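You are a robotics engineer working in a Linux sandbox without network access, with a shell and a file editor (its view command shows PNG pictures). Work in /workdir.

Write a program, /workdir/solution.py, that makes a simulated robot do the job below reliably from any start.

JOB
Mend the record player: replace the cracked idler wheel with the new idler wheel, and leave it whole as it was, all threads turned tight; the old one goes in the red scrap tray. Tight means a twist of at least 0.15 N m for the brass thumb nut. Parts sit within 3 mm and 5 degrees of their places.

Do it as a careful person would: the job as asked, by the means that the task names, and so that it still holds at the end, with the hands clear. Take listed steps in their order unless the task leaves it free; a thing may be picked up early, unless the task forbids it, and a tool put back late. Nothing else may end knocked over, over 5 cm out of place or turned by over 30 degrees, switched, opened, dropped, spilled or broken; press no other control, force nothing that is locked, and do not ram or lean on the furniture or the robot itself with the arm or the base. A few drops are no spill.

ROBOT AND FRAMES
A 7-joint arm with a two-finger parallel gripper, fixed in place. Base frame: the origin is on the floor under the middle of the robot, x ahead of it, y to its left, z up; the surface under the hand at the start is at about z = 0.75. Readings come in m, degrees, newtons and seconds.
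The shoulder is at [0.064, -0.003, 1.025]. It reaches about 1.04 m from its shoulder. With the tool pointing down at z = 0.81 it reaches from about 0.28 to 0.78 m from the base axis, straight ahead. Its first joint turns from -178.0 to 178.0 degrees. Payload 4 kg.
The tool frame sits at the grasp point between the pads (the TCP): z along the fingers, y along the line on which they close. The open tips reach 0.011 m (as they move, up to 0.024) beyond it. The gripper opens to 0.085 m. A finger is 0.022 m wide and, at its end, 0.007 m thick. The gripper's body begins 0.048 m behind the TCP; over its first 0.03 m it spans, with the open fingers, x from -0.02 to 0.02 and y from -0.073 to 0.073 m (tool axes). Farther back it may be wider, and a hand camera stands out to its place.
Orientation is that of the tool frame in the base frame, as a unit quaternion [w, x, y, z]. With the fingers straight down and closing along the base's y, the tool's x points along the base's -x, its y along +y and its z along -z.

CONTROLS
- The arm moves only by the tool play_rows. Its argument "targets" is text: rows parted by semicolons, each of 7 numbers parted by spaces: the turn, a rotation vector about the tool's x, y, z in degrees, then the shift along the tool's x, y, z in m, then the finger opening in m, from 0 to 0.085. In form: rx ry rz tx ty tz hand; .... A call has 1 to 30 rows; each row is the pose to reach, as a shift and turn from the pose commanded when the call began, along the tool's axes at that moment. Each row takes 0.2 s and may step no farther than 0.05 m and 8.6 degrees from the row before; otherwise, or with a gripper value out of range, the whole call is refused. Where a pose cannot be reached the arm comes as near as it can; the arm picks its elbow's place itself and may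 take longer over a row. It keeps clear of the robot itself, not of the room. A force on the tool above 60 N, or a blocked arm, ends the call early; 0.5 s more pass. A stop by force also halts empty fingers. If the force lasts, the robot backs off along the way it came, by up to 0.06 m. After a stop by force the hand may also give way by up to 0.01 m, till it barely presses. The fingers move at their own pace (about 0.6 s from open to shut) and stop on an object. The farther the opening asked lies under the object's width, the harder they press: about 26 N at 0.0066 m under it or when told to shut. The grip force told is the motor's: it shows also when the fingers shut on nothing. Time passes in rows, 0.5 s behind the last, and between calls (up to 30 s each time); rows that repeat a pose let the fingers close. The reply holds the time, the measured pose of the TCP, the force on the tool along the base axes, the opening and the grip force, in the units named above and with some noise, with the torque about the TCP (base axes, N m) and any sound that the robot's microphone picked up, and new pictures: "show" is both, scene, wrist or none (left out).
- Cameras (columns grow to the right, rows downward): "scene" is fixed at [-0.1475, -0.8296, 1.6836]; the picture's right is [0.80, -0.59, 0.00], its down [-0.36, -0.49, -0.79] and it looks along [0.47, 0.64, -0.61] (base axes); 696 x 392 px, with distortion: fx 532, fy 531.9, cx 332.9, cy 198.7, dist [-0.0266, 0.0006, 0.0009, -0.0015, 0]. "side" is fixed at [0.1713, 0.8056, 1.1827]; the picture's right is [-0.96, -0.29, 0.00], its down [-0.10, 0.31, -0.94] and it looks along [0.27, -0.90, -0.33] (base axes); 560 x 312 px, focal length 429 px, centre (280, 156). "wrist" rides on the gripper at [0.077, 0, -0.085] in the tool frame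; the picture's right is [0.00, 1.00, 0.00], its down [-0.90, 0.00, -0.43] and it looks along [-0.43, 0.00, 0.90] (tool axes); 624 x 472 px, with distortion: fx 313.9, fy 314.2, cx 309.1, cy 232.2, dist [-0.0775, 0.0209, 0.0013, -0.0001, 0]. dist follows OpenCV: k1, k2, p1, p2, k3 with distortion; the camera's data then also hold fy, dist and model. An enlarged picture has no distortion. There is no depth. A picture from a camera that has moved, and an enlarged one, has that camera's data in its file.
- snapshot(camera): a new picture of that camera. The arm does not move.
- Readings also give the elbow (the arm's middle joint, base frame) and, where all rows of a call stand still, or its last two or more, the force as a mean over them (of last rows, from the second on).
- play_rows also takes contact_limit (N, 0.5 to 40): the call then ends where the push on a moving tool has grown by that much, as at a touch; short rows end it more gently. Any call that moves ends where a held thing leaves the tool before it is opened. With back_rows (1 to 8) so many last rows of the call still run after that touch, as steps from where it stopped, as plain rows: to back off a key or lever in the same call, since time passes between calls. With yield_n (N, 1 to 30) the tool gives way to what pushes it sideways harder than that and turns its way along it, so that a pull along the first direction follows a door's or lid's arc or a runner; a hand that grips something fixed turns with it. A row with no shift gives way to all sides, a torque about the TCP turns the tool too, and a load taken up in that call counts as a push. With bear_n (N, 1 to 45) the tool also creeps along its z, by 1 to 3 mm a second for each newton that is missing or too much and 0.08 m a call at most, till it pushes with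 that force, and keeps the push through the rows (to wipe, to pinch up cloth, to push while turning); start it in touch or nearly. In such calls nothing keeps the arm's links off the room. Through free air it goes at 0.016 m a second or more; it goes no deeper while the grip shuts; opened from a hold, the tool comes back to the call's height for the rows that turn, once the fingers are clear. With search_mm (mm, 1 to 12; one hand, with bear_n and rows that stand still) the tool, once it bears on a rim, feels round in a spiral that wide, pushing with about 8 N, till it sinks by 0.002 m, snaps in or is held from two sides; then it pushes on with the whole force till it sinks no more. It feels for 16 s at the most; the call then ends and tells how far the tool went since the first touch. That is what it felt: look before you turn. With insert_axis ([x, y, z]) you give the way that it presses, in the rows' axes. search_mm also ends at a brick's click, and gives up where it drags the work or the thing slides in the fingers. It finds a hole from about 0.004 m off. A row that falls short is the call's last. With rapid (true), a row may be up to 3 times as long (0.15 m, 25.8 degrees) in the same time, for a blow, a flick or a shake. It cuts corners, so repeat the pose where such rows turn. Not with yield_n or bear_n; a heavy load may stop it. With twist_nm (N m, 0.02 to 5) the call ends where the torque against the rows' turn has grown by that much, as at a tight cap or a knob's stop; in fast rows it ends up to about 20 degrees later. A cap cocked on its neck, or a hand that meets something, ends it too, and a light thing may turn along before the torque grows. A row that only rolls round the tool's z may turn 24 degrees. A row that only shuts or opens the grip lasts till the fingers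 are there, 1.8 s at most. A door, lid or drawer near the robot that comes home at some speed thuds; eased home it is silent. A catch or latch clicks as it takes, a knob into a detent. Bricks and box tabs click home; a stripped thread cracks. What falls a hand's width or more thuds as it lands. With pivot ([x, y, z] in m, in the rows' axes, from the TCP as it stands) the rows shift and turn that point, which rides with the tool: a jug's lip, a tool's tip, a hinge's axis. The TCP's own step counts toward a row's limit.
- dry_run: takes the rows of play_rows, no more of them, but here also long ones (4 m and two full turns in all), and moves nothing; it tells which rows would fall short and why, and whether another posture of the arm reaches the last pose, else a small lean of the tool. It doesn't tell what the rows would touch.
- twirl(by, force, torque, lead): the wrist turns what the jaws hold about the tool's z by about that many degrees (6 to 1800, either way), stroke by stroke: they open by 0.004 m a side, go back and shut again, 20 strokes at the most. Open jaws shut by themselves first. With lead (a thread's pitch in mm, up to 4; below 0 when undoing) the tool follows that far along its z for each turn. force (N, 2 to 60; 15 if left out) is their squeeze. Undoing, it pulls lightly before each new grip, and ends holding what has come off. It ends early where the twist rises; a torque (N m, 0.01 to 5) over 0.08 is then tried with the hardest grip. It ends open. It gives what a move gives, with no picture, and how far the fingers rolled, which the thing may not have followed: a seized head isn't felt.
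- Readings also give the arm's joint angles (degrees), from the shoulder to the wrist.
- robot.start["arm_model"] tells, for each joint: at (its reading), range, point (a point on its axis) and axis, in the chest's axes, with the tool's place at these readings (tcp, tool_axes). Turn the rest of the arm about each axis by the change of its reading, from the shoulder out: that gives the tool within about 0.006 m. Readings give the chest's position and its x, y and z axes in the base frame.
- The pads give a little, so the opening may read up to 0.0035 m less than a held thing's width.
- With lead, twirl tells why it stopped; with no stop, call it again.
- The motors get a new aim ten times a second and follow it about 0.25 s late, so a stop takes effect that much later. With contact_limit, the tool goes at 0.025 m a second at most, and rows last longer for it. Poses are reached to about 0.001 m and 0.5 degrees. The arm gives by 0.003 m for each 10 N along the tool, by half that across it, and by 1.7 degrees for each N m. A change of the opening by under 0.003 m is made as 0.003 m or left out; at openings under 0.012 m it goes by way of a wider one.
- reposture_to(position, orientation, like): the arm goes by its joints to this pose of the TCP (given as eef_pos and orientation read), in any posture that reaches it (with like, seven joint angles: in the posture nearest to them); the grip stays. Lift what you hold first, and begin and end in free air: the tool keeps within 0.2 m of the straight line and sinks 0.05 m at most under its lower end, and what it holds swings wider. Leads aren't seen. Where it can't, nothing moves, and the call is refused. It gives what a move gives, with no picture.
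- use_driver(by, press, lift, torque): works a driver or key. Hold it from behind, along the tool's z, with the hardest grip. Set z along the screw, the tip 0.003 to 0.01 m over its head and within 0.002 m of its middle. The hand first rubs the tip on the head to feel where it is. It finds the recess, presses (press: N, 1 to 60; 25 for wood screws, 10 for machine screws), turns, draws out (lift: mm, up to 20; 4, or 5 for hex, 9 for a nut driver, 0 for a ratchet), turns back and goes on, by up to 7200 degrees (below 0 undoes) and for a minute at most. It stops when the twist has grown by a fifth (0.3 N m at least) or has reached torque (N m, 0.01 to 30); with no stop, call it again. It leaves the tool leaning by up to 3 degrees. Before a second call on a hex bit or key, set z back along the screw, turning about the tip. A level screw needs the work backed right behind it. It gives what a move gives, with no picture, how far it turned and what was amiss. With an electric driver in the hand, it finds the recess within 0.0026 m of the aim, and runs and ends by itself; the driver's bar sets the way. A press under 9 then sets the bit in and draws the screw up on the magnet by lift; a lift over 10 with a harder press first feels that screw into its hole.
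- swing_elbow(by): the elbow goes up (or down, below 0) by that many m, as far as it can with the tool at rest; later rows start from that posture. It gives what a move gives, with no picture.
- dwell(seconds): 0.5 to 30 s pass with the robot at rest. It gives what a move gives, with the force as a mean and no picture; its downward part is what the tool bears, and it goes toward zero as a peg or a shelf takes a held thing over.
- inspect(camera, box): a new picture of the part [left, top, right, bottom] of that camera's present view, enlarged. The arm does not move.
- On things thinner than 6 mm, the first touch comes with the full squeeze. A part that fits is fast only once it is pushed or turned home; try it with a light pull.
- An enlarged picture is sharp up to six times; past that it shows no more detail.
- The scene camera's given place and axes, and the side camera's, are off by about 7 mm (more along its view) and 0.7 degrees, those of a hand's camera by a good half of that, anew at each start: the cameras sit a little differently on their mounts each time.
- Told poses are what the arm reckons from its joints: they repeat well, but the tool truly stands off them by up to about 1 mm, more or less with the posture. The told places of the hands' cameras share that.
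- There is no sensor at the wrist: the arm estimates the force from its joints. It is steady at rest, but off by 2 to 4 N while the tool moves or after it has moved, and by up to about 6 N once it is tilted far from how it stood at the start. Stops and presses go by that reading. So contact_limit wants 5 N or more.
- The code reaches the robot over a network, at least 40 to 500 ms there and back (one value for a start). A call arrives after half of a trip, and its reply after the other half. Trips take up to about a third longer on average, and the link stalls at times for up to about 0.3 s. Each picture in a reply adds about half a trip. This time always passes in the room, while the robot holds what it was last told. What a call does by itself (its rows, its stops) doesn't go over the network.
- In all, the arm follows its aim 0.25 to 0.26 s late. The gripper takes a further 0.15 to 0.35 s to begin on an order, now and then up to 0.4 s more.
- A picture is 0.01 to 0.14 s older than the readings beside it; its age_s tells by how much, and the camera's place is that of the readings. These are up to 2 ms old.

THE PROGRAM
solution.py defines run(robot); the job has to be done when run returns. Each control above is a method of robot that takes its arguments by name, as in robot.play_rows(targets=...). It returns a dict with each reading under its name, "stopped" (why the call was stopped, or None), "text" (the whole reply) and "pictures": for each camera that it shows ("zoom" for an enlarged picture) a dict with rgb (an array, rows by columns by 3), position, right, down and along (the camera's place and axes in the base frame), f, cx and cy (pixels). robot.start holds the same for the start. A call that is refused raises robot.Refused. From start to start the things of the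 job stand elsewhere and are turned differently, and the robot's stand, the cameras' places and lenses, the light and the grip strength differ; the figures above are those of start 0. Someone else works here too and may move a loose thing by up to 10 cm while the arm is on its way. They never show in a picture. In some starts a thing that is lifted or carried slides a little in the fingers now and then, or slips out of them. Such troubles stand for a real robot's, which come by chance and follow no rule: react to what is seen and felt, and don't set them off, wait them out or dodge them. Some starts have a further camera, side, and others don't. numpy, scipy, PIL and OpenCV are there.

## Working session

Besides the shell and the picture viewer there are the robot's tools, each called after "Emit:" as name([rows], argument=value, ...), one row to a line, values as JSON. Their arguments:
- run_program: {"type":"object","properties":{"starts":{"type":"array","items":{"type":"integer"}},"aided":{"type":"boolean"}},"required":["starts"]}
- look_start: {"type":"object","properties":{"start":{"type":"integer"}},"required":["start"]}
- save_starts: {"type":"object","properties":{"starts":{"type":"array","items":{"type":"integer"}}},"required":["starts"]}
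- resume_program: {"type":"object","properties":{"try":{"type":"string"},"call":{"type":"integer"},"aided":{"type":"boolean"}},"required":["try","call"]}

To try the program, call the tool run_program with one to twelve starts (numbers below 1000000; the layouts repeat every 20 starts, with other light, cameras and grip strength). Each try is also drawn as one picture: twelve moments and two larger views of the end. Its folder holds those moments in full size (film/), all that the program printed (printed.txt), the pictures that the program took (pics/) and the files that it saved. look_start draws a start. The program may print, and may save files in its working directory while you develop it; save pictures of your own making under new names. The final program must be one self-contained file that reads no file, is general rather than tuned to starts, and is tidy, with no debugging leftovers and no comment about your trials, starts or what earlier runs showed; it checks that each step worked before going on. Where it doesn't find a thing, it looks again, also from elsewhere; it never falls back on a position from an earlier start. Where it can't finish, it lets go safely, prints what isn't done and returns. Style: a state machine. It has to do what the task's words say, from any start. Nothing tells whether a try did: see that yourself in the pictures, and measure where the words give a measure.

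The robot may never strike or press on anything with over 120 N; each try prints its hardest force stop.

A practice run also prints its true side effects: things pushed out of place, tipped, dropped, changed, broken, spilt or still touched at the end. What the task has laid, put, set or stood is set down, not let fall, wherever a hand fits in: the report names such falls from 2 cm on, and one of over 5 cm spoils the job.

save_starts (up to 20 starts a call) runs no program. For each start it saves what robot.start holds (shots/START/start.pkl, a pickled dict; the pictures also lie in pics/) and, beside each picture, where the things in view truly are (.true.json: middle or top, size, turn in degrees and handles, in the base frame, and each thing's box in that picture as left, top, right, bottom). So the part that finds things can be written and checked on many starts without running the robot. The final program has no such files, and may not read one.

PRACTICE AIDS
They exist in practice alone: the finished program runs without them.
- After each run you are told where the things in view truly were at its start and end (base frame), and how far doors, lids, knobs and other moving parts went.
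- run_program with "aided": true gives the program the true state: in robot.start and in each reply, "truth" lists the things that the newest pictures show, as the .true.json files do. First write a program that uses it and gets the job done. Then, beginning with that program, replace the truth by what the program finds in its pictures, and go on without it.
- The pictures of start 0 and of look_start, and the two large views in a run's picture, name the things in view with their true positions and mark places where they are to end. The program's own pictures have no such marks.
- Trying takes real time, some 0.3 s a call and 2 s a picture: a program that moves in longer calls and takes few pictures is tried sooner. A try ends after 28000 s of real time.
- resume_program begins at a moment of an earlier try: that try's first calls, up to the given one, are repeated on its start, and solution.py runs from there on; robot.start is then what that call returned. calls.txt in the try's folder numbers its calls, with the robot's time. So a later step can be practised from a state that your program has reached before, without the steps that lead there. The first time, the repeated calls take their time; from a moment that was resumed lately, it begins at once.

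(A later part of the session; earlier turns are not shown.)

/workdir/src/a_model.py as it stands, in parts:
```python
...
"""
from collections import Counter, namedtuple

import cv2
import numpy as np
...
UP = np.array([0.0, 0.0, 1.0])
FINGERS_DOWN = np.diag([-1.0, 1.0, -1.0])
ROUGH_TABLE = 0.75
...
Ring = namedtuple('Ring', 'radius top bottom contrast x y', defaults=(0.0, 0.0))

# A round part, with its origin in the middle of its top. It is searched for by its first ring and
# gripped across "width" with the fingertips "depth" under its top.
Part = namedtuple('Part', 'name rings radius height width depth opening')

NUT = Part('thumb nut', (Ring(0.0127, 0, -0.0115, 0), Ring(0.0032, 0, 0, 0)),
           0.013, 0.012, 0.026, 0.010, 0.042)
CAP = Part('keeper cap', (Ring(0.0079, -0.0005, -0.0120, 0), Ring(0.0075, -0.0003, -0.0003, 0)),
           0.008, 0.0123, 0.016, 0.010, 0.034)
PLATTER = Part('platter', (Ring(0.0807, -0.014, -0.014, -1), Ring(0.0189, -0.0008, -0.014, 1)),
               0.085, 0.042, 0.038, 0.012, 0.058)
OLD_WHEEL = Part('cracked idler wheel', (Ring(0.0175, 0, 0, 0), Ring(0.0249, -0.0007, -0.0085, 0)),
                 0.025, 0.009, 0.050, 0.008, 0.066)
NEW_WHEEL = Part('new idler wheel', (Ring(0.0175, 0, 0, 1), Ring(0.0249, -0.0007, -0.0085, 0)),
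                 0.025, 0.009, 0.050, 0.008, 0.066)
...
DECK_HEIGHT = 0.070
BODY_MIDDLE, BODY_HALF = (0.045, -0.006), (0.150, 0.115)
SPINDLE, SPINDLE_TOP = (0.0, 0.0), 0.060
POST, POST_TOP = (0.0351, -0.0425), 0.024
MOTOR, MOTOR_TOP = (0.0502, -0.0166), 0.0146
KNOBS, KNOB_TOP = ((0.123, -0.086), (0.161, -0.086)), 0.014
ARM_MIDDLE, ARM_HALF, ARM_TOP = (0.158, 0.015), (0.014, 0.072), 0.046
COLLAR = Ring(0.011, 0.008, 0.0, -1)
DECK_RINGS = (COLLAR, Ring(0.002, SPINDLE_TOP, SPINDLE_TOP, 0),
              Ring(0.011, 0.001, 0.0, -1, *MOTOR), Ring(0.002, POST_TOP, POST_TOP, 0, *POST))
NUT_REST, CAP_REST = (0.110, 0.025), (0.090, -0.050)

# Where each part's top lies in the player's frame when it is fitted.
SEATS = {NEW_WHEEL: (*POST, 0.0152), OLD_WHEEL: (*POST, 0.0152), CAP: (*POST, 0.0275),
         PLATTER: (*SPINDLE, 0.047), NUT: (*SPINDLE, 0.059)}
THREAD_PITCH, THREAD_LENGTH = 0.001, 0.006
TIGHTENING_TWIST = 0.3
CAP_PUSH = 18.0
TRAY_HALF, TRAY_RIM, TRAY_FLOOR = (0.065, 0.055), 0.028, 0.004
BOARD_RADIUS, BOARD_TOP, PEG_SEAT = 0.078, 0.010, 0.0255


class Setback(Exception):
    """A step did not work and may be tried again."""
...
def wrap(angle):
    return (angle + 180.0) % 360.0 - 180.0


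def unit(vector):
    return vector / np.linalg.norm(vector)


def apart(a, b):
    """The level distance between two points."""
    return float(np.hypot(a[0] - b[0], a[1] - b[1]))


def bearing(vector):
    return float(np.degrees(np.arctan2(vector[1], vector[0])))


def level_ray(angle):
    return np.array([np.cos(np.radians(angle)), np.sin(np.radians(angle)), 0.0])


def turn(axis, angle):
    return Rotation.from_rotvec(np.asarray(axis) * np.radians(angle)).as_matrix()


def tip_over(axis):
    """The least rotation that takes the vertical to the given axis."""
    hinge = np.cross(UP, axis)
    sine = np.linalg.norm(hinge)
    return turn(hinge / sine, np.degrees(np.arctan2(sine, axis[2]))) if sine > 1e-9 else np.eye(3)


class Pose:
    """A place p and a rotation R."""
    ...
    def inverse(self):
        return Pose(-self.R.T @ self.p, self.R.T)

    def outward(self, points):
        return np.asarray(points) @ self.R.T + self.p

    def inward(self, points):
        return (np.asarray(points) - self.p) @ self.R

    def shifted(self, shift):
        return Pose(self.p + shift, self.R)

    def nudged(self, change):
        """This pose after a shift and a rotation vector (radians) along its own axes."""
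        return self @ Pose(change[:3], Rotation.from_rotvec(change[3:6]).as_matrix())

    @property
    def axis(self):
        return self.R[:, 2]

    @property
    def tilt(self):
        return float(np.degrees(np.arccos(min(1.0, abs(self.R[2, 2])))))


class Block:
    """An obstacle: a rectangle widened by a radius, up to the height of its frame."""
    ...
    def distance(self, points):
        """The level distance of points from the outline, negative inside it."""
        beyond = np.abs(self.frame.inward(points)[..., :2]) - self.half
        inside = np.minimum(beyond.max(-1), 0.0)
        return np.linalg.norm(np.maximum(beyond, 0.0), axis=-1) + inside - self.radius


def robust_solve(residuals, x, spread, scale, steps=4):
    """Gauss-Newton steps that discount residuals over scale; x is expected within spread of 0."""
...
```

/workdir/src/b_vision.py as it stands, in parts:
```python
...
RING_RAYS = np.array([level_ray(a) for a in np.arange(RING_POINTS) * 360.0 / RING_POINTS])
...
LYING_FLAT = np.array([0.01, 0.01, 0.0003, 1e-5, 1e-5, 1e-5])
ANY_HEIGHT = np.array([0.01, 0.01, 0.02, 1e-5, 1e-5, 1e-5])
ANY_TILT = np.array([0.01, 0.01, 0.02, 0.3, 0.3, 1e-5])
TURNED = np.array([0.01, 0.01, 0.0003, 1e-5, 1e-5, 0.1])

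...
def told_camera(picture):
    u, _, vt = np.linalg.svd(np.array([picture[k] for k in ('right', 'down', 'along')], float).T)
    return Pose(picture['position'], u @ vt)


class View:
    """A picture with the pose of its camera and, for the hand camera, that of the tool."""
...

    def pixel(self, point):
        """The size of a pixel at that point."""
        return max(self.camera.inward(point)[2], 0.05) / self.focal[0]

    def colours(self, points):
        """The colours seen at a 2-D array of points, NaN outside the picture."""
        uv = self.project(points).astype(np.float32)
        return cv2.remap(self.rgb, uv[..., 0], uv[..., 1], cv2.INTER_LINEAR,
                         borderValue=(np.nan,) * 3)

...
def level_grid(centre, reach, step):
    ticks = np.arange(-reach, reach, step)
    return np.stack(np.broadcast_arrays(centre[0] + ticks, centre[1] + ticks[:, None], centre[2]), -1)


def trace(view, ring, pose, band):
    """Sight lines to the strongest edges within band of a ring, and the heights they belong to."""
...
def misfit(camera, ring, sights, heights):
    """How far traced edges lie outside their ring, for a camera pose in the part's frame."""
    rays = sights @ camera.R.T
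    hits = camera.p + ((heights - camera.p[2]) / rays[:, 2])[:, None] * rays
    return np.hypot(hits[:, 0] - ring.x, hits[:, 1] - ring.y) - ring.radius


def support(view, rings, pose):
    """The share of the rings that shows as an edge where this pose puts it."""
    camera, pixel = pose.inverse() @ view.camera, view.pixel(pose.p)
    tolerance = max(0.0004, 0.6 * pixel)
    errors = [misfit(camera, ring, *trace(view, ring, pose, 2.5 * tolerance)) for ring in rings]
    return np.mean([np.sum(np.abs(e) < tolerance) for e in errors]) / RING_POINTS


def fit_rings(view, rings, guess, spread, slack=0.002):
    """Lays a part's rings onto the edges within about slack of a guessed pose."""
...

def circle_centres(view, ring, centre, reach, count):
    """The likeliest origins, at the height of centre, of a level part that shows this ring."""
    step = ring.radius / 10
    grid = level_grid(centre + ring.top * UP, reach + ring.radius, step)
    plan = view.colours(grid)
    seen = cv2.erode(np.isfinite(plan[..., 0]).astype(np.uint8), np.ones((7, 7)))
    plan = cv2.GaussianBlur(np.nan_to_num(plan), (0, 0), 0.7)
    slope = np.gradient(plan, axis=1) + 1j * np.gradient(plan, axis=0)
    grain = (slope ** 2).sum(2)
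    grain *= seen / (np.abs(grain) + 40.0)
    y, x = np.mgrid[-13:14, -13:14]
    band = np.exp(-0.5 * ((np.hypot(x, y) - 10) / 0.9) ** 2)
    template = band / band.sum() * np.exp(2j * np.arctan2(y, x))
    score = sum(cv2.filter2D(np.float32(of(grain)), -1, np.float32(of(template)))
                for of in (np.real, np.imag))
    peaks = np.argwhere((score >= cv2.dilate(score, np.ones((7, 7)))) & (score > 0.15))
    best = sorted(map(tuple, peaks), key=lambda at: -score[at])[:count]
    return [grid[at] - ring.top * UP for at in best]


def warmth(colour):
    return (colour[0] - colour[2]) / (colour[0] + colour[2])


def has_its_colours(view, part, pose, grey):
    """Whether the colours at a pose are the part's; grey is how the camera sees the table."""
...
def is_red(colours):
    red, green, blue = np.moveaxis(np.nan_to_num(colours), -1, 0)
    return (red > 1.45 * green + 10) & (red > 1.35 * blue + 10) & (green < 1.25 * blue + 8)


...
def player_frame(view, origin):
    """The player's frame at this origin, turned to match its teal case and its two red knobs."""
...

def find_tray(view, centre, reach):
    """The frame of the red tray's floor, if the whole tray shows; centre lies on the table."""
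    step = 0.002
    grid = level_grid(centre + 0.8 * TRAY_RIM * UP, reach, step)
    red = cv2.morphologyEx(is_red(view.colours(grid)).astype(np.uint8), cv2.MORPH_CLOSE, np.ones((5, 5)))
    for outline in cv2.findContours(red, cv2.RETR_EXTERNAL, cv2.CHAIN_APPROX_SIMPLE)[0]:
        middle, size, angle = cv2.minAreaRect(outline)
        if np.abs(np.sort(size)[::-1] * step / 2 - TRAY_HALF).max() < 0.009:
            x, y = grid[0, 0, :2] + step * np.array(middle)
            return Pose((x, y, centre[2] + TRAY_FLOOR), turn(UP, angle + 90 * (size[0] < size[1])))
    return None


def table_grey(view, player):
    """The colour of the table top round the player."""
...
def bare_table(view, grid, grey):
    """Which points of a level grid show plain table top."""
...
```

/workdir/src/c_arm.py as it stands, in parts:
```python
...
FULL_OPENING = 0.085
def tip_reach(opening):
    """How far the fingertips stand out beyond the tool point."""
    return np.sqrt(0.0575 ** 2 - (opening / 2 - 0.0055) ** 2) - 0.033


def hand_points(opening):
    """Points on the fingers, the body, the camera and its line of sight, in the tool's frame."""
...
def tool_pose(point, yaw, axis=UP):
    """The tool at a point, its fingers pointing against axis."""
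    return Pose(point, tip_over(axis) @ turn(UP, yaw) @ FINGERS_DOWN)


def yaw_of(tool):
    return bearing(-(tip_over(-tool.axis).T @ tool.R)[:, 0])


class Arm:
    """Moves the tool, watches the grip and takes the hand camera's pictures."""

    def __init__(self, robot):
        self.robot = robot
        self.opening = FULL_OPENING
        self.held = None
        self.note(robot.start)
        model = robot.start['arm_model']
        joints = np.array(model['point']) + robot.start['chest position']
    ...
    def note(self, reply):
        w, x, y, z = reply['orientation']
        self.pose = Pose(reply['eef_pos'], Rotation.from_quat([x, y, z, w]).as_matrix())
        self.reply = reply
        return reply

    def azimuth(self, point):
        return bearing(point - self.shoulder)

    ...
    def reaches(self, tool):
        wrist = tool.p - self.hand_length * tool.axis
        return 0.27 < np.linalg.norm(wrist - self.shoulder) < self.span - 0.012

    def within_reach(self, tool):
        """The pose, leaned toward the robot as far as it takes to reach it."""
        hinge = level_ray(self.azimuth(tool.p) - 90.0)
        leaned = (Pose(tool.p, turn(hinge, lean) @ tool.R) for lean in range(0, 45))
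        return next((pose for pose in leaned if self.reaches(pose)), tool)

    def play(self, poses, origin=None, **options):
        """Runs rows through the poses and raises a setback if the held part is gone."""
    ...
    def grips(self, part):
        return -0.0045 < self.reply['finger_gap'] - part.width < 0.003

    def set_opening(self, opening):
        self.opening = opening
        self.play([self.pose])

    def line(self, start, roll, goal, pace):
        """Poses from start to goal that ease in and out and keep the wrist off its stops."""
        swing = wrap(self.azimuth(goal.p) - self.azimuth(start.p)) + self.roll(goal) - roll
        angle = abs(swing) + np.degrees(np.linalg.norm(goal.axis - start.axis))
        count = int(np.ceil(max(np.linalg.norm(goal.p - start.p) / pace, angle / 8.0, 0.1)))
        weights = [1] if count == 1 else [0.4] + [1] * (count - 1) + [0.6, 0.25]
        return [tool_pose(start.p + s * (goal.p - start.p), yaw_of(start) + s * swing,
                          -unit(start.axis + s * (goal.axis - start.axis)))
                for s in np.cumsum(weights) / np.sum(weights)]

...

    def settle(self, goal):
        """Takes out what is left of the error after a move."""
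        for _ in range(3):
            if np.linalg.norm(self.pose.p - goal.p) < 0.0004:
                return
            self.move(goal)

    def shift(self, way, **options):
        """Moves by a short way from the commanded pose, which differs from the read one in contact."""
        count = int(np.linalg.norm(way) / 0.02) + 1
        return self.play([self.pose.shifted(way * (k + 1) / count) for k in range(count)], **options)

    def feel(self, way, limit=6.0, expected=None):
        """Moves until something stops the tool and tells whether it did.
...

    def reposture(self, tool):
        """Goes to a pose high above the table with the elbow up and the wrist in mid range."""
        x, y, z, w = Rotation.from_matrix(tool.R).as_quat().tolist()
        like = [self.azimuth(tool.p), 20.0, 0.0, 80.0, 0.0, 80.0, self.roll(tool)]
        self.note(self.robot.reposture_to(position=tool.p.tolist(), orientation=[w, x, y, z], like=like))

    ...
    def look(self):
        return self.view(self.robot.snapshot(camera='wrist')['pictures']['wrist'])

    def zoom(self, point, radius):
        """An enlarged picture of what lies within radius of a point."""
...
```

View /workdir/v/a.png

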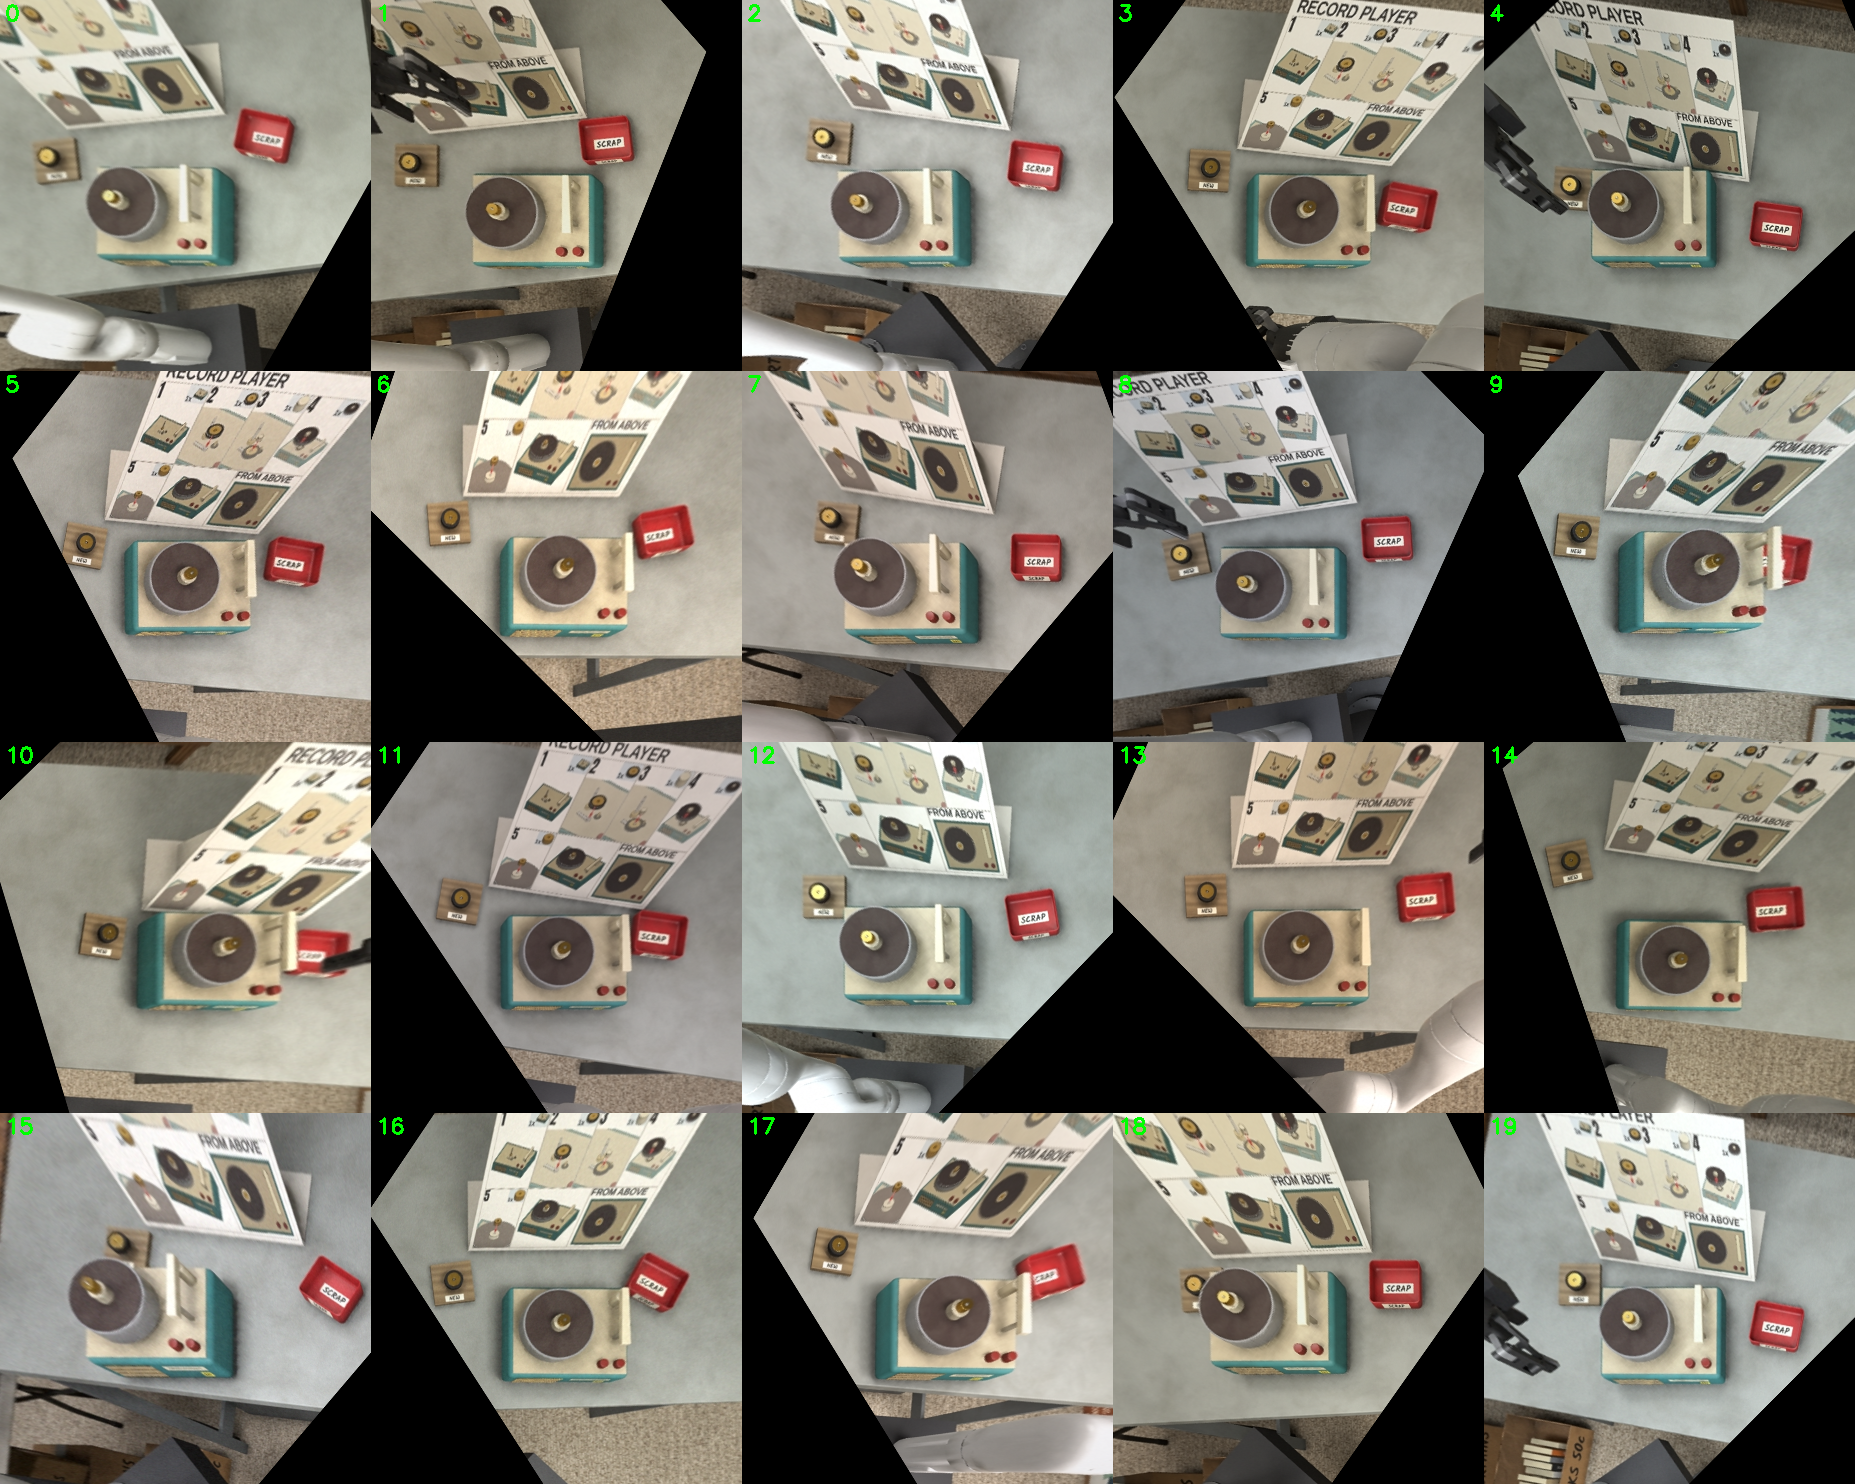

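```bash
cd /workdir; python - <<'E'
import re
p='src/a_model.py'; s=open(p).read()
s=s.replace("from collections import Counter, namedtuple\n","from collections import Counter, namedtuple\nfrom enum import Enum\n")
s=s.replace("""# A round part, with its origin in the middle of its top. It is searched for by its first ring and
# gripped across "width" with the fingertips "depth" under its top.
Part = namedtuple('Part', 'name rings radius height width depth opening')
""","""# A round part, with its origin in the middle of its top. It is searched for by its first ring and
# gripped across "width" with the fingertips "depth" under its top. A hand that leans toward the
# robot reaches farther and keeps its camera off the leaflet behind the player.
Part = namedtuple('Part', 'name rings radius height width depth opening lean', defaults=(0,))
""")
s=s.replace("0.025, 0.009, 0.050, 0.008, 0.066)","0.025, 0.009, 0.050, 0.008, 0.066, 8)")
s=s.replace("""DECK_RINGS = (COLLAR, Ring(0.002, SPINDLE_TOP, SPINDLE_TOP, 0),
              Ring(0.011, 0.001, 0.0, -1, *MOTOR), Ring(0.002, POST_TOP, POST_TOP, 0, *POST))
NUT_REST, CAP_REST = (0.110, 0.025), (0.090, -0.050)
""","""DECK_RINGS = (COLLAR, Ring(0.011, 0.001, 0.0, -1, *MOTOR))
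RESTS = {NUT: (0.106, 0.045), CAP: (0.098, -0.025), OLD_WHEEL: (-0.05, 0.04), NEW_WHEEL: (-0.05, 0.04)}
""")
s=s.replace("THREAD_PITCH, THREAD_LENGTH","PIN_TOPS = {NEW_WHEEL: POST_TOP, OLD_WHEEL: POST_TOP, CAP: POST_TOP, PLATTER: SPINDLE_TOP, NUT: SPINDLE_TOP}\nTHREAD_PITCH, THREAD_LENGTH")
s=s.replace("BOARD_RADIUS, BOARD_TOP, PEG_SEAT = 0.078, 0.010, 0.0255\n","")
open(p,'w').write(s)

p='src/b_vision.py'; s=open(p).read()
a=s.index('def circle_centres'); b=s.index('def warmth')
s=s[:a]+'''def likely_poses(view, ring, planes, reach, count):
    """The likeliest poses of a part that shows this ring, with its top in one of the planes."""
    y, x = np.mgrid[-13:14, -13:14]
    band = np.exp(-0.5 * ((np.hypot(x, y) - 10) / 0.9) ** 2)
    template = band / band.sum() * np.exp(2j * np.arctan2(y, x))
    found = []
    for plane in planes:
        grid = plane.outward(level_grid(ring.top * UP, reach + 1.3 * ring.radius, ring.radius / 10))
        plan = view.colours(grid)
        seen = cv2.erode(np.isfinite(plan[..., 0]).astype(np.uint8), np.ones((7, 7)))
        plan = cv2.GaussianBlur(np.nan_to_num(plan), (0, 0), 0.7)
        grain = ((np.gradient(plan, axis=1) + 1j * np.gradient(plan, axis=0)) ** 2).sum(2)
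        grain *= seen / (np.abs(grain) + 40.0)
        score = sum(cv2.filter2D(np.float32(of(grain)), -1, np.float32(of(template)),
                                 borderType=cv2.BORDER_CONSTANT) for of in (np.real, np.imag))
        peaks = (score >= cv2.dilate(score, np.ones((7, 7)))) & (score > 0.15)
        found += [(s, Pose(p - ring.top * plane.axis, plane.R)) for s, p in zip(score[peaks], grid[peaks])]
    return [pose for _, pose in sorted(found, key=lambda pair: -pair[0])[:count]]


'''+s[b:]
s=s.replace("ANY_TILT = ","ON_A_PIN = np.array([0.0001, 0.0001, 0.02, 1e-5, 1e-5, 1e-5])\nANY_TILT = ")
s=s.replace("TURNED = ","IN_THE_HAND = np.array([0.005, 0.0005, 0.005, 0.01, 0.2, 1e-5])\nTURNED = ")
s=s.replace('''    def pixel(self, point):''','''    def at_height(self, point, height):
        """The point at that height on the same line of sight."""
        sight = point - self.camera.p
        return self.camera.p + sight * (height - self.camera.p[2]) / sight[2]

    def pixel(self, point):''')
s=s.replace('''def find_tray(''','''def find_player(view, rings, centre, reach):
    """The player's frame, found by the first of its rings; centre lies at the deck's height."""
    for guess in likely_poses(view, rings[0], [Pose(centre)], reach, 5):
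        ring = fit_rings(view, rings[:1], guess, ANY_HEIGHT)
        frame = player_frame(view, view.at_height(ring.pose.p, centre[2]))
        if ring.support > 0.4 and frame.support > 0.5:
            return frame.pose
    return None


def calibrate(views, mount, platter):
    """The camera's mount and the platter's pose that explain all views best, and the mean misfit."""
    traced = []
    for view in views:
        for guess in likely_poses(view, PLATTER.rings[0], [platter], 0.03, 1):
            pose = fit_rings(view, PLATTER.rings, guess, ANY_TILT, 0.003).pose
            traced += [(view.tool, ring, trace(view, ring, pose, 0.001)) for ring in PLATTER.rings]
    if len(traced) < len(views) * len(PLATTER.rings):
        raise Setback('the platter is missing from a picture')

    def residuals(x):
        frame = platter.shifted(x[6:]).inverse()
        return np.concatenate([misfit(frame @ tool @ mount.nudged(x[:6]), ring, *edges)
                               for tool, ring, edges in traced])

    x, spread = np.zeros(9), np.array([0.002] * 3 + [0.003] * 3 + [0.02] * 3)
    for scale in (0.02, 0.003, 0.0005):
        x = robust_solve(residuals, x, spread, scale)
    return mount.nudged(x[:6]), platter.shifted(x[6:]), np.median(np.abs(residuals(x)))


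def tray_is_at(view, tray):
    """Whether the half of the tray's rim that lies toward the camera is where this pose puts it."""
    square = RING_RAYS[:, :2] / np.abs(RING_RAYS[:, :2]).max(1, keepdims=True)
    square = square[RING_RAYS @ tray.inward(view.camera.p) > 0]
    inside, outside = (np.c_[square * np.add(TRAY_HALF, by), np.full(len(square), TRAY_RIM - TRAY_FLOOR)]
                       for by in (-0.008, 0.012))
    red = is_red(view.colours(tray.outward(np.array([inside, outside]))))
    return red[0].mean() > 0.7 and red[1].mean() < 0.3


def find_tray(''')
open(p,'w').write(s)

p='src/c_arm.py'; s=open(p).read()
a=s.index('    def line('); b=s.index('    def settle(')
s=s[:a]+'''    def route(self, goal):
        """Poses along the straight line to a goal that keep the wrist off its stops."""
        start, wrist = self.pose, self.reply['joint angles'][6]
        roll = wrist + wrap(self.roll(start) - wrist)
        swing = wrap(self.azimuth(goal.p) - self.azimuth(start.p)) + self.roll(goal) - roll
        angle = abs(swing) + np.degrees(np.linalg.norm(goal.axis - start.axis))
        count = int(max(np.linalg.norm(goal.p - start.p) / self.pace, angle / 7.5)) + 1
        return [tool_pose(start.p + s * (goal.p - start.p), yaw_of(start) + s * swing,
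                          -unit(start.axis + s * (goal.axis - start.axis)))
                for s in np.linspace(0, 1, count + 1)]

    def follow(self, route):
        """Moves through free air along a route that may have steps in its height."""
        poses = []
        for last, pose in zip([self.pose] + route, route):
            count = int(np.linalg.norm(pose.p - last.p) / (1.2 * self.pace)) + 1
            poses += [Pose(p, pose.R) for p in np.linspace(last.p, pose.p, count + 1)[1:]]
        poses += route[-1:]
        for first in range(0, len(poses), 22):
            stopped = self.play(poses[first:first + 22], poses[first - 1] if first else None)
            if stopped:
                raise Setback(f'a move ended early: {stopped}')

    def move(self, goal):
        self.follow(self.route(goal)[1:])

    def rise_to(self, height):
        if self.pose.p[2] < height:
            self.move(self.within_reach(Pose((*self.pose.p[:2], height), self.pose.R)))

'''+s[b:]
s=s.replace('''    def azimuth(self, point):''','''    @property
    def pace(self):
        return 0.016 if self.held else 0.03

    @property
    def push(self):
        """The upward force on the tool."""
        return self.reply['ft_force'][2]

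    def azimuth(self, point):''')
s=s.replace('''    def reposture(''','''    def twirl(self, **options):
        self.note(self.robot.twirl(**options))
        self.opening = self.reply['finger_gap']
        return self.reply['stopped'] or ''

    def raise_elbow(self):
        self.note(self.robot.swing_elbow(by=0.3))

    def reposture(''')
s=s.replace('''def yaw_of(''','''def usual_hold(part, lean):
    """The tool's pose in the frame of a gripped part, whose x points to the camera's side."""
    R = turn((0, 1, 0), -lean) @ turn(UP, 180) @ FINGERS_DOWN
    depth = part.depth - 0.011 * np.sin(np.radians(lean))
    return Pose(-depth * UP - tip_reach(part.width) * R[:, 2], R)


def yaw_of(''')
open(p,'w').write(s)
E
cat > src/d_bench.py <<'E'
# ---------------------------------------------------------------------------------------------
# What is known of the bench
# ---------------------------------------------------------------------------------------------

CLUTTER_HEIGHT = 0.044
CLEARANCE = 0.012
FINGER_ROOM = 0.007


class Bench:
    """The last known poses of the player, the tray and the parts, and the room between them."""

    def __init__(self):
        self.player = self.tray = self.platter_rest = self.grey = None
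        self.places = {}

    @property
    def table(self):
        return self.player.p[2] - DECK_HEIGHT

    def on_player(self, xy, height=0.0):
        return self.player @ Pose((*xy, height))

    def over_player(self, point):
        return Block(self.on_player(BODY_MIDDLE), BODY_HALF).distance(point) < 0

    def move_player(self, player):
        """Notes a new pose of the player, which takes along what lies on it."""
        for part, pose in self.places.items():
            if self.over_player(pose.p):
                self.places[part] = player @ self.player.inverse() @ pose
        self.player = player

    def seat(self, part):
        return self.player @ Pose(SEATS[part])

    def rest(self, part):
        """Where a part is set aside."""
        return self.platter_rest if part is PLATTER else self.on_player(RESTS[part], part.height)

    def pin_length(self, part):
        """How far a part has to rise from its seat to come off its pin."""
        return PIN_TOPS[part] - SEATS[part][2] + part.height

    def height_on_pin(self, part):
        """How far a part lies above its seat, or None if it is not on its pin."""
        pose, seat = self.places.get(part), self.seat(part)
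        if pose is None or apart(pose.p, seat.p) > 0.002 or pose.tilt > 4:
            return None
        return pose.p[2] - seat.p[2]

    def is_seated(self, part):
        height = self.height_on_pin(part)
        return height is not None and abs(height) < 0.0018

    def in_tray(self, part):
        if part not in self.places or self.tray is None:
            return False
        offset = np.abs(self.tray.inward(self.places[part].p))
        return all(offset < (*np.subtract(TRAY_HALF, part.radius), part.height + 0.006))

    def landmarks(self):
        """The rings that show where the player stands, in its own frame."""
        if self.height_on_pin(PLATTER) is None:
            return DECK_RINGS
        x, y, z = self.player.inward(self.places[PLATTER].p)
        return [r._replace(top=r.top + z, bottom=r.bottom + z, x=x, y=y) for r in PLATTER.rings]

    def blocks(self, but):
        """The obstacles on the table, but for one part."""
        at = self.on_player
        blocks = [Block(at(BODY_MIDDLE), BODY_HALF), Block(at(ARM_MIDDLE, ARM_TOP), ARM_HALF),
                  Block(at(SPINDLE, SPINDLE_TOP), radius=0.003), Block(at(POST, POST_TOP), radius=0.003),
                  Block(at(SPINDLE, COLLAR.top), radius=COLLAR.radius), Block(at(MOTOR, MOTOR_TOP), radius=0.004)]
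        blocks += [Block(at(knob, KNOB_TOP), radius=0.012) for knob in KNOBS]
        for part, pose in self.places.items():
            if part is not but:
                slope = np.sin(np.radians(pose.tilt))
                steps = [(part.width / 2, 0.0), (part.radius, part.rings[0].top)]
                blocks += [Block(Pose(pose.p + (z + slope * r) * UP), radius=r) for r, z in steps]
        return blocks

    def lying_height(self, part, point):
        """The height of a part's top if it lies flat on what is under this point."""
        tops = [block.top for block in self.blocks(part)
                if block.distance(point) < 0 and block.top < point[2]]
        return max(tops + [self.table]) + part.height

    def safe_height(self, tool, opening, part=None, hold=None):
        """The least height at which the tool and a part that it holds pass over everything."""
        points = tool.outward(hand_points(opening))
        margins = np.full(len(points), 0.02)
        if part:
            pose = tool @ hold.inverse()
            drop = part.height + part.radius * np.sin(np.radians(pose.tilt))
            points, margins = np.vstack([points, pose.p - drop * UP]), np.append(margins, part.radius + 0.02)
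        lifts = [block.top - points[block.distance(points) < margins, 2].min(initial=9.0)
                 for block in self.blocks(part)]
        if not self.over_player(tool.p):
            lifts.append(self.table + CLUTTER_HEIGHT - points[:, 2].min())
        return tool.p[2] + max(lifts) + CLEARANCE

    def room(self, tool, part):
        """The room that is left round a hand at a part, counted up to FINGER_ROOM."""
        points = tool.outward(np.vstack([hand_points(part.opening), hand_points(part.width)]))
        return min(block.distance(points[points[:, 2] < block.top]).min(initial=FINGER_ROOM)
                   for block in self.blocks(part))

    def measure(self, view, part, guess):
        """A part's pose near a guess: on its pin or lying flat where that fits, else anyhow."""
        free = fit_rings(view, part.rings, guess, ANY_TILT)
        point, seat = free.pose.p, self.seat(part).p
        options = [(Pose(view.at_height(point, self.lying_height(part, point))), LYING_FLAT)]
        if apart(point, seat) < 0.004:
            options.insert(0, (Pose((*seat[:2], point[2])), ON_A_PIN))
        matches = (fit_rings(view, part.rings, pose, spread) for pose, spread in options)
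        return next((match for match in matches if match.support > 0.85 * free.support), free)

    def recognise(self, view, part, planes, reach, count):
        """The poses at which a part seems to show, the best first."""
        matches = [self.measure(view, part, guess)
                   for guess in likely_poses(view, part.rings[0], planes, reach, count)]
        return [match.pose for match in sorted(matches, key=lambda match: -match.support)
                if match.support > 0.45 and has_its_colours(view, part, match.pose, self.grey)]


E
cat > src/e_worker.py <<'E'
# ---------------------------------------------------------------------------------------------
# Looking for parts and handling them
# ---------------------------------------------------------------------------------------------

LOOKOUT_HEIGHT = 0.32
HOVER = 0.026
ROUND_THE_PLAYER = [(x, y) for y in (0.10, -0.10, 0.30) for x in (-0.22, 0.32, 0.05, -0.44, 0.54)]
TILTS = [turn(level_ray(way), angle) for angle in (18, 34) for way in range(0, 360, 45)]


class Worker:
    """Finds, takes, carries and fits parts, and checks each of these."""

    def __init__(self, arm, bench):
        self.arm, self.bench = arm, bench
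        self.hold = None
        self.missed_grips = Counter()

    def travel(self, goal):
        """Goes over what is in the way: level with an empty hand, and low with a part."""
        arm = self.arm
        route = arm.route(goal)
        opening = arm.held.width if arm.held else arm.opening
        safe = np.array([self.bench.safe_height(pose, opening, arm.held, self.hold) for pose in route])
        safe = np.minimum(np.maximum.accumulate(safe), np.maximum.accumulate(safe[::-1])[::-1])
        safe = np.maximum(safe, (min if arm.held else max)(arm.pose.p[2], goal.p[2]))
        if apart(arm.pose.p, goal.p) > 0.002 or len(route) > 4:
            route = [arm.within_reach(Pose((*pose.p[:2], z), pose.R)) for pose, z in zip(route, safe)]
            arm.follow(route)
        arm.move(goal)

    def look_down_on(self, point):
        """Goes where the camera overlooks the table round a point, above all that stands there."""
        arm = self.arm
        if not arm.held:
            arm.opening = FULL_OPENING
        height = self.bench.table + LOOKOUT_HEIGHT
        out = np.clip(apart(point, arm.shoulder) + 0.03, 0.33, 0.68)
        place = arm.shoulder + out * level_ray(arm.azimuth(point))
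        arm.rise_to(height)
        arm.move(arm.within_reach(arm.facing((*place[:2], height), 0)))

    def lookouts(self, first=None):
        """Overlooks one point of the table after another, by their distance from a first one."""
        points = [self.bench.on_player(xy, -DECK_HEIGHT).p for xy in ROUND_THE_PLAYER]
        if first is not None:
            points = [np.array([*first[:2], self.bench.table])] + sorted(points, key=lambda p: apart(p, first))
        for point in points:
            self.look_down_on(point)
            yield point

    def pick_out(self, view, part, point, reach):
        """Finds a part in a picture from above and makes sure of it in an enlarged one."""
        bench = self.bench
        levels = [Pose((*point[:2], bench.table + part.height + z)) for z in (0.01, DECK_HEIGHT + 0.01)]
        for turns in ([np.eye(3)], TILTS):
            planes = [Pose(level.p, R) for level in levels for R in turns]
            for guess in bench.recognise(view, part, planes, reach, 12)[:3]:
                enlarged = self.arm.zoom(guess.p, part.radius + 0.015)
                for pose in bench.recognise(enlarged, part, [guess], 0.005, 2):
                    if -0.006 < pose.p[2] - bench.table - part.height < 0.15:
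                        bench.places[part] = pose
                        return True
        return False

    def search(self, part):
        """Looks for a part, first under the hand and then all round the player."""
        for point in self.lookouts(self.arm.pose.p):
            if self.pick_out(self.arm.zoom(point + 0.03 * UP, part.radius + 0.12), part, point, 0.17):
                return
        raise Setback(f'the {part.name} is nowhere to be seen')

    def search_tray(self, near):
        for point in self.lookouts(near):
            self.bench.tray = find_tray(self.arm.look(), point, 0.3)
            if self.bench.tray:
                return
        raise Setback('the scrap tray is nowhere to be seen')

    def track_player(self):
        """Corrects the player's pose from where the hand is; finds it anew if it has been moved."""
        bench, rings = self.bench, self.bench.landmarks()
        match = fit_rings(self.arm.look(), rings, bench.player, TURNED, 0.003)
        if match.support > 0.35:
            bench.move_player(Pose((*match.pose.p[:2], bench.player.p[2]), match.pose.R))
            return
        for _ in self.lookouts(bench.player.p):
            player = find_player(self.arm.look(), rings, bench.player.p, 0.15)
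            if player:
                bench.move_player(player)
                break
        raise Setback('the player did not show where it had been')

    def stance(self, part, pose, holds):
        """The tool's pose for one of these holds on a part that leaves the fingers most room."""
        arm = self.arm
        liked = (0, 50, -50, 90)[self.missed_grips[part] % 4]
        upright = tip_over(pose.axis) if pose.tilt > 3 else np.eye(3)
        options = []
        for rank, hold in enumerate(holds):
            for roll in range(-150, 151, 10):
                tool = Pose(pose.p, upright @ turn(UP, arm.azimuth(pose.p) + roll)) @ hold
                merit = self.bench.room(tool, part) - 0.00003 * abs(roll - liked) - 0.0005 * rank
                options.append((merit - (not arm.reaches(tool.shifted(2 * HOVER * UP))), tool))
        return arm.within_reach(max(options, key=lambda option: option[0])[1])

    def grip_pose(self, part):
        holds = [usual_hold(part, lean) for lean in range(part.lean, 25, 4)]
        return self.stance(part, self.bench.places[part], holds)

    def look_at(self, part):
        """Measures a part that is expected under the hand, and tells whether it is there."""
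        bench = self.bench
        if bench.over_player(bench.places[part].p) and apart(bench.places[part].p, bench.player.p) < 0.06:
            self.track_player()
        guess = bench.places.pop(part)
        view = self.arm.zoom(guess.p, part.radius + 0.012)
        for pose in bench.recognise(view, part, [guess], 0.01, 3):
            bench.places[part] = pose
            return True
        return False

    def hover_over(self, part):
        """Brings the open hand over a part, wherever that is by now."""
        places = self.bench.places
        for _ in range(5):
            if part not in places:
                self.search(part)
            expected = places[part]
            self.arm.opening = part.opening
            self.travel(self.grip_pose(part).shifted(HOVER * expected.axis))
            if self.look_at(part) and apart(places[part].p, expected.p) < 0.004:
                return
        raise Setback(f'the {part.name} does not show from close by')

    def straddle(self, part):
        """Lowers the open fingers round a part."""
        self.hover_over(part)
        arm, axis, grip = self.arm, self.bench.places[part].axis, self.grip_pose(part)
        arm.settle(grip.shifted(HOVER * axis))
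        arm.feel(grip.p - arm.pose.p)
        if np.linalg.norm(arm.pose.p - grip.p) > 0.003:
            self.missed_grips[part] += 1
            raise Setback(f'the fingers met something beside the {part.name}')

    def lift(self, part):
        """Draws a gripped part off its pin or its support."""
        bench, arm = self.bench, self.arm
        height = bench.height_on_pin(part)
        pose = bench.places.pop(part)
        facing = bearing(tip_over(pose.axis).T @ arm.pose.R[:, 0])
        self.hold = Pose(pose.p, tip_over(pose.axis) @ turn(UP, facing)).inverse() @ arm.pose
        arm.held, arm.opening = part, 0.0
        way = CLEARANCE + (0.0 if height is None else bench.pin_length(part) - height)
        if arm.shift(way * UP, contact_limit=30):
            raise Setback(f'the {part.name} is stuck')

    def take(self, part):
        if self.arm.held is part:
            return
        self.straddle(part)
        self.arm.set_opening(0.0)
        if not self.arm.grips(part):
            self.missed_grips[part] += 1
            self.arm.set_opening(part.opening)
            raise Setback(f'the fingers did not close on the {part.name}')
        self.lift(part)

    def held_pose(self):
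        return self.arm.pose @ self.hold.inverse()

    def check_hold(self):
        """Measures how the part lies in the fingers, in which it may have slid or tipped."""
        arm, part, expected = self.arm, self.arm.held, self.held_pose()
        view = arm.zoom(expected.p, part.radius + 0.012)
        planes = [expected @ Pose((0, 0, 0), turn((0, 1, 0), tilt)) for tilt in (0, -15, 15)]
        guesses = [expected] + likely_poses(view, part.rings[0], planes, 0.012, 3)
        matches = [fit_rings(view, part.rings, guess, IN_THE_HAND) for guess in guesses]
        best = max(matches, key=lambda match: match.support + 0.05 * (match is matches[0]))
        if best.support < 0.35:
            raise Setback(f'the {part.name} does not show between the fingers')
        self.hold = best.pose.inverse() @ arm.pose

    def bring_over(self, target, height, watch=lambda: None):
        """Holds the part level over target(), which watch() may correct once the hand is there."""
        arm, part = self.arm, self.arm.held
        self.travel(arm.within_reach(self.stance(part, target(), [self.hold]).shifted(height * UP)))
        for _ in range(3):
            watch()
            self.check_hold()
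            held = self.held_pose()
            level = Pose(target().p + height * UP, tip_over(held.axis).T @ held.R)
            arm.settle(arm.within_reach(level @ self.hold))
            if apart(held.p, level.p) < 0.003 and held.tilt < 4:
                return

    def let_go(self):
        """Takes the push off the part, opens the fingers and draws them up."""
        arm, part = self.arm, self.arm.held
        self.bench.places[part] = Pose(self.held_pose().p)
        arm.held = None
        arm.set_opening(part.opening)
        arm.shift(HOVER * UP)

    def set_down(self, target, watch=lambda: None):
        """Sets the held part down by touch and looks that it lies there."""
        part = self.arm.held
        self.bring_over(target, 0.015 if self.bench.over_player(target().p) else 0.055, watch)
        way = self.held_pose().p[2] - target().p[2]
        if not self.arm.feel(-(way + 0.006) * UP, expected=way - 0.002):
            raise Setback(f'nothing was felt under the {part.name}')
        if self.held_pose().p[2] - target().p[2] > 0.005:
            raise Setback(f'the {part.name} met something on its way down')
        self.let_go()
        if not self.look_at(part):
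            raise Setback(f'the {part.name} does not lie where it was set down')

    def set_aside(self, part):
        self.take(part)
        self.set_down(lambda: self.bench.rest(part))

    def slide_on(self, part, short=0.0):
        """Lowers a part onto its pin until it stands no more than short above its seat."""
        arm, bench = self.arm, self.bench
        self.take(part)
        self.bring_over(lambda: bench.seat(part), bench.pin_length(part) + CLEARANCE,
                        (lambda: None) if part is PLATTER else self.track_player)

        def left():
            return self.held_pose().p[2] - bench.seat(part).p[2] - short

        arm.feel(-(left() + 0.004) * UP, expected=left() - 0.0015)
        if left() > 0.003:
            arm.play([arm.pose] * 2, bear_n=9, search_mm=4, insert_axis=(-UP @ arm.pose.R).tolist())
            arm.feel(-(left() + 0.004) * UP, expected=left() - 0.0015)
        if not -0.004 - short < left() < 0.003:
            raise Setback(f'the {part.name} did not go onto its pin')

    def leave_seated(self):
        part = self.arm.held
        self.let_go()
        if not (self.look_at(part) and self.bench.is_seated(part)):
            raise Setback(f'the {part.name} does not sit in its place')


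E
cat > src/f_job.py <<'E'
# ---------------------------------------------------------------------------------------------
# The state machine
# ---------------------------------------------------------------------------------------------

class State(Enum):
    FIND_PLAYER = 'find the record player'
    CALIBRATE = 'calibrate the hand camera'
    SURVEY = 'find the new wheel, the scrap tray and room for the platter'
    UNSCREW_NUT = 'unscrew the thumb nut'
    REMOVE_NUT = 'set the thumb nut aside'
    REMOVE_PLATTER = 'take off the platter'
    REMOVE_CAP = 'take off the keeper cap'
    SCRAP_OLD_WHEEL = 'put the cracked wheel in the scrap tray'
    FIT_NEW_WHEEL = 'fit the new wheel'
    FIT_CAP = 'press the keeper cap on'
    FIT_PLATTER = 'put the platter back'
    FIT_NUT = 'put the thumb nut on the spindle'
    TIGHTEN_NUT = 'turn the thumb nut tight'
    DONE = 'done'


# After a setback a state is tried again, but for these, which go back.
FALLBACKS = {State.CALIBRATE: State.FIND_PLAYER}
MAX_SETBACKS = 6
MAX_TWIRLS = 8


class Repair:
    """Each state is a method that checks its own result and returns the next state."""

    def __init__(self, robot):
        self.robot = robot
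        self.arm, self.bench = Arm(robot), Bench()
        self.worker = Worker(self.arm, self.bench)

    def run(self):
        state, setbacks = State.FIND_PLAYER, Counter()
        while state is not State.DONE and setbacks[state] < MAX_SETBACKS:
            try:
                state = getattr(self, state.name.lower())()
            except (Setback, self.robot.Refused) as setback:
                print(f'Could not {state.value}: {setback}')
                setbacks[state] += 1
                self.attempt(self.recover, setbacks[state] % 2 == 0)
                if setbacks[state] < MAX_SETBACKS:
                    state = FALLBACKS.get(state, state)
        self.attempt(self.empty_the_hand)
        self.attempt(self.arm.rise_to, ROUGH_TABLE + LOOKOUT_HEIGHT)
        left = list(State)[list(State).index(state):-1]
        print('Not done: ' + '; '.join(s.value for s in left) if left else 'The record player is mended.')

    def attempt(self, action, *arguments):
        try:
            action(*arguments)
        except (Setback, self.robot.Refused) as setback:
            print(f'While recovering: {setback}')

    def recover(self, regrip):
        """Draws the hand up; a part that is still held may be set aside to be gripped anew."""
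        arm = self.arm
        if not arm.held and arm.opening < 0.03:
            arm.set_opening(0.03)
        arm.rise_to(arm.pose.p[2] + 0.03)
        if arm.held and regrip:
            self.worker.set_aside(arm.held)

    def empty_the_hand(self):
        """Sets a held part aside or, failing that, down on whatever is under it."""
        if self.arm.held:
            self.attempt(self.worker.set_aside, self.arm.held)
        if self.arm.held:
            self.arm.feel((self.bench.table - self.arm.pose.p[2]) * UP)
            self.worker.let_go()

    def find_player(self):
        arm, bench = self.arm, self.bench
        rings = [ring._replace(top=ring.top + SEATS[PLATTER][2], bottom=ring.bottom + SEATS[PLATTER][2])
                 for ring in PLATTER.rings]
        deck, height = (ROUGH_TABLE + DECK_HEIGHT) * UP, ROUGH_TABLE + 0.37
        arm.opening = FULL_OPENING
        arm.rise_to(height)
        points = [0.5 * level_ray(angle) for angle in (20, 60, -20, 100, -60)]
        for camera in [name for name in ('side', 'scene') if name in self.robot.start['pictures']]:
            picture = self.robot.snapshot(camera=camera)['pictures'][camera]
            player = find_player(View(picture, told_camera(picture)), rings, deck, 0.8)
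            if player:
                points.insert(0, player.p)
        for point in points:
            arm.reposture(arm.within_reach(arm.facing((*point[:2], height), 0)))
            view = arm.look()
            bench.player = find_player(view, rings, (*point[:2], deck[2]), 0.3)
            if bench.player:
                bench.grey = table_grey(view, bench.player)
                return State.CALIBRATE
        raise Setback('no camera shows it')

    def calibrate(self):
        """Pictures of the platter from several sides fix the camera's mount, a touch its height."""
        arm, bench = self.arm, self.bench
        spindle = bench.on_player(SPINDLE, SPINDLE_TOP).p
        across = level_ray(arm.azimuth(spindle) + 90)
        views = []
        for side, height, roll in ((0, 0.20, 0), (0.04, 0.08, 75), (-0.04, 0.08, -75), (0, 0.05, 0)):
            arm.move(arm.facing(spindle + side * across + height * UP, roll))
            views.append(arm.look())
        mount, platter, error = calibrate(views, arm.mount, bench.seat(PLATTER))
        if error > 0.0004:
            raise Setback('the pictures of the platter disagree')
        spindle = platter.p + (SPINDLE_TOP - SEATS[PLATTER][2]) * UP
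        arm.set_opening(0.0)
        arm.settle(arm.facing(spindle + (tip_reach(0.0) + 0.015) * UP, 0))
        if not arm.feel(-0.03 * UP):
            raise Setback('the spindle was not felt')
        correction = arm.pose.p[2] - tip_reach(0.0) - spindle[2]
        arm.shift(0.02 * UP)
        arm.mount = mount.shifted(-correction * UP)
        origin = spindle + (correction - SPINDLE_TOP) * UP
        bench.player = player_frame(View.remounted(views[0], arm.mount), origin).pose
        bench.places = {part: bench.seat(part) for part in (OLD_WHEEL, CAP, PLATTER, NUT)}
        return State.SURVEY

    def survey(self):
        arm, bench = self.arm, self.bench
        step = 0.004
        grid = level_grid(bench.on_player(BODY_MIDDLE, -DECK_HEIGHT).p, 0.55, step)
        out = np.linalg.norm((grid - arm.shoulder)[..., :2], axis=2)
        bare = np.zeros(out.shape, bool)
        for point in self.worker.lookouts():
            view = arm.look()
            bench.tray = bench.tray or find_tray(view, point, 0.3)
            if NEW_WHEEL not in bench.places:
                self.worker.pick_out(view, NEW_WHEEL, point, 0.25)
            bare |= bare_table(view, grid, bench.grey)
            room = step * cv2.distanceTransform(bare.astype(np.uint8), cv2.DIST_L2, 5)
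            spots = grid[(room > PLATTER.radius + 0.02) & (out > 0.3) & (out < 0.66)]
            if len(spots) and bench.tray and NEW_WHEEL in bench.places:
                nearest = min(spots, key=lambda spot: apart(spot, bench.player.p))
                bench.platter_rest = Pose(nearest + PLATTER.height * UP)
                return State.UNSCREW_NUT
        raise Setback('not all of them show')

    def unscrew_nut(self):
        arm = self.arm
        for _ in range(MAX_TWIRLS):
            self.worker.straddle(NUT)
            arm.twirl(by=-1800, force=25, lead=-1000 * THREAD_PITCH)
            if arm.grips(NUT):
                self.bench.places[NUT] = arm.pose @ usual_hold(NUT, 0).inverse()
                self.worker.lift(NUT)
                arm.raise_elbow()
                return State.REMOVE_NUT
            arm.shift(HOVER * UP)
            arm.raise_elbow()
        raise Setback('it has not come off its thread')

    def remove_nut(self):
        self.worker.set_aside(NUT)
        return State.REMOVE_PLATTER

    def remove_platter(self):
        self.worker.set_aside(PLATTER)
        return State.REMOVE_CAP

    def remove_cap(self):
        self.worker.set_aside(CAP)
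        return State.SCRAP_OLD_WHEEL

    def scrap_old_wheel(self):
        bench, worker = self.bench, self.worker

        def watch_tray():
            if not tray_is_at(self.arm.look(), bench.tray):
                worker.search_tray(bench.tray.p)
                raise Setback('the tray did not show where it had been')

        if not self.arm.held and OLD_WHEEL not in bench.places:
            worker.search(OLD_WHEEL)
        if not bench.in_tray(OLD_WHEEL):
            worker.take(OLD_WHEEL)
            worker.set_down(lambda: bench.tray.shifted(OLD_WHEEL.height * UP), watch_tray)
        worker.search_tray(bench.tray.p)
        if not bench.in_tray(OLD_WHEEL):
            raise Setback('it does not lie in the tray')
        return State.FIT_NEW_WHEEL

    def fit_new_wheel(self):
        self.worker.slide_on(NEW_WHEEL)
        self.worker.leave_seated()
        return State.FIT_CAP

    def fit_cap(self):
        self.worker.slide_on(CAP, short=0.002)
        self.arm.press(CAP_PUSH)
        self.worker.leave_seated()
        return State.FIT_PLATTER

    def fit_platter(self):
        self.worker.slide_on(PLATTER)
        self.worker.leave_seated()
        return State.FIT_NUT

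    def fit_nut(self):
        self.worker.slide_on(NUT, short=THREAD_LENGTH)
        self.worker.let_go()
        return State.TIGHTEN_NUT

    def tighten_nut(self):
        arm, bench, worker = self.arm, self.bench, self.worker
        for _ in range(MAX_TWIRLS):
            worker.straddle(NUT)
            if bench.height_on_pin(NUT) is None:
                arm.shift(HOVER * UP)
                return State.FIT_NUT
            stopped = arm.twirl(by=1800, force=15, lead=1000 * THREAD_PITCH, torque=TIGHTENING_TWIST)
            arm.shift(HOVER * UP)
            arm.raise_elbow()
            if 'torque' in stopped:
                worker.hover_over(NUT)
                if bench.is_seated(NUT):
                    return State.DONE
        raise Setback('it has not come down on the platter')


def run(robot):
    Repair(robot).run()
E
```

```text
(no output)
```

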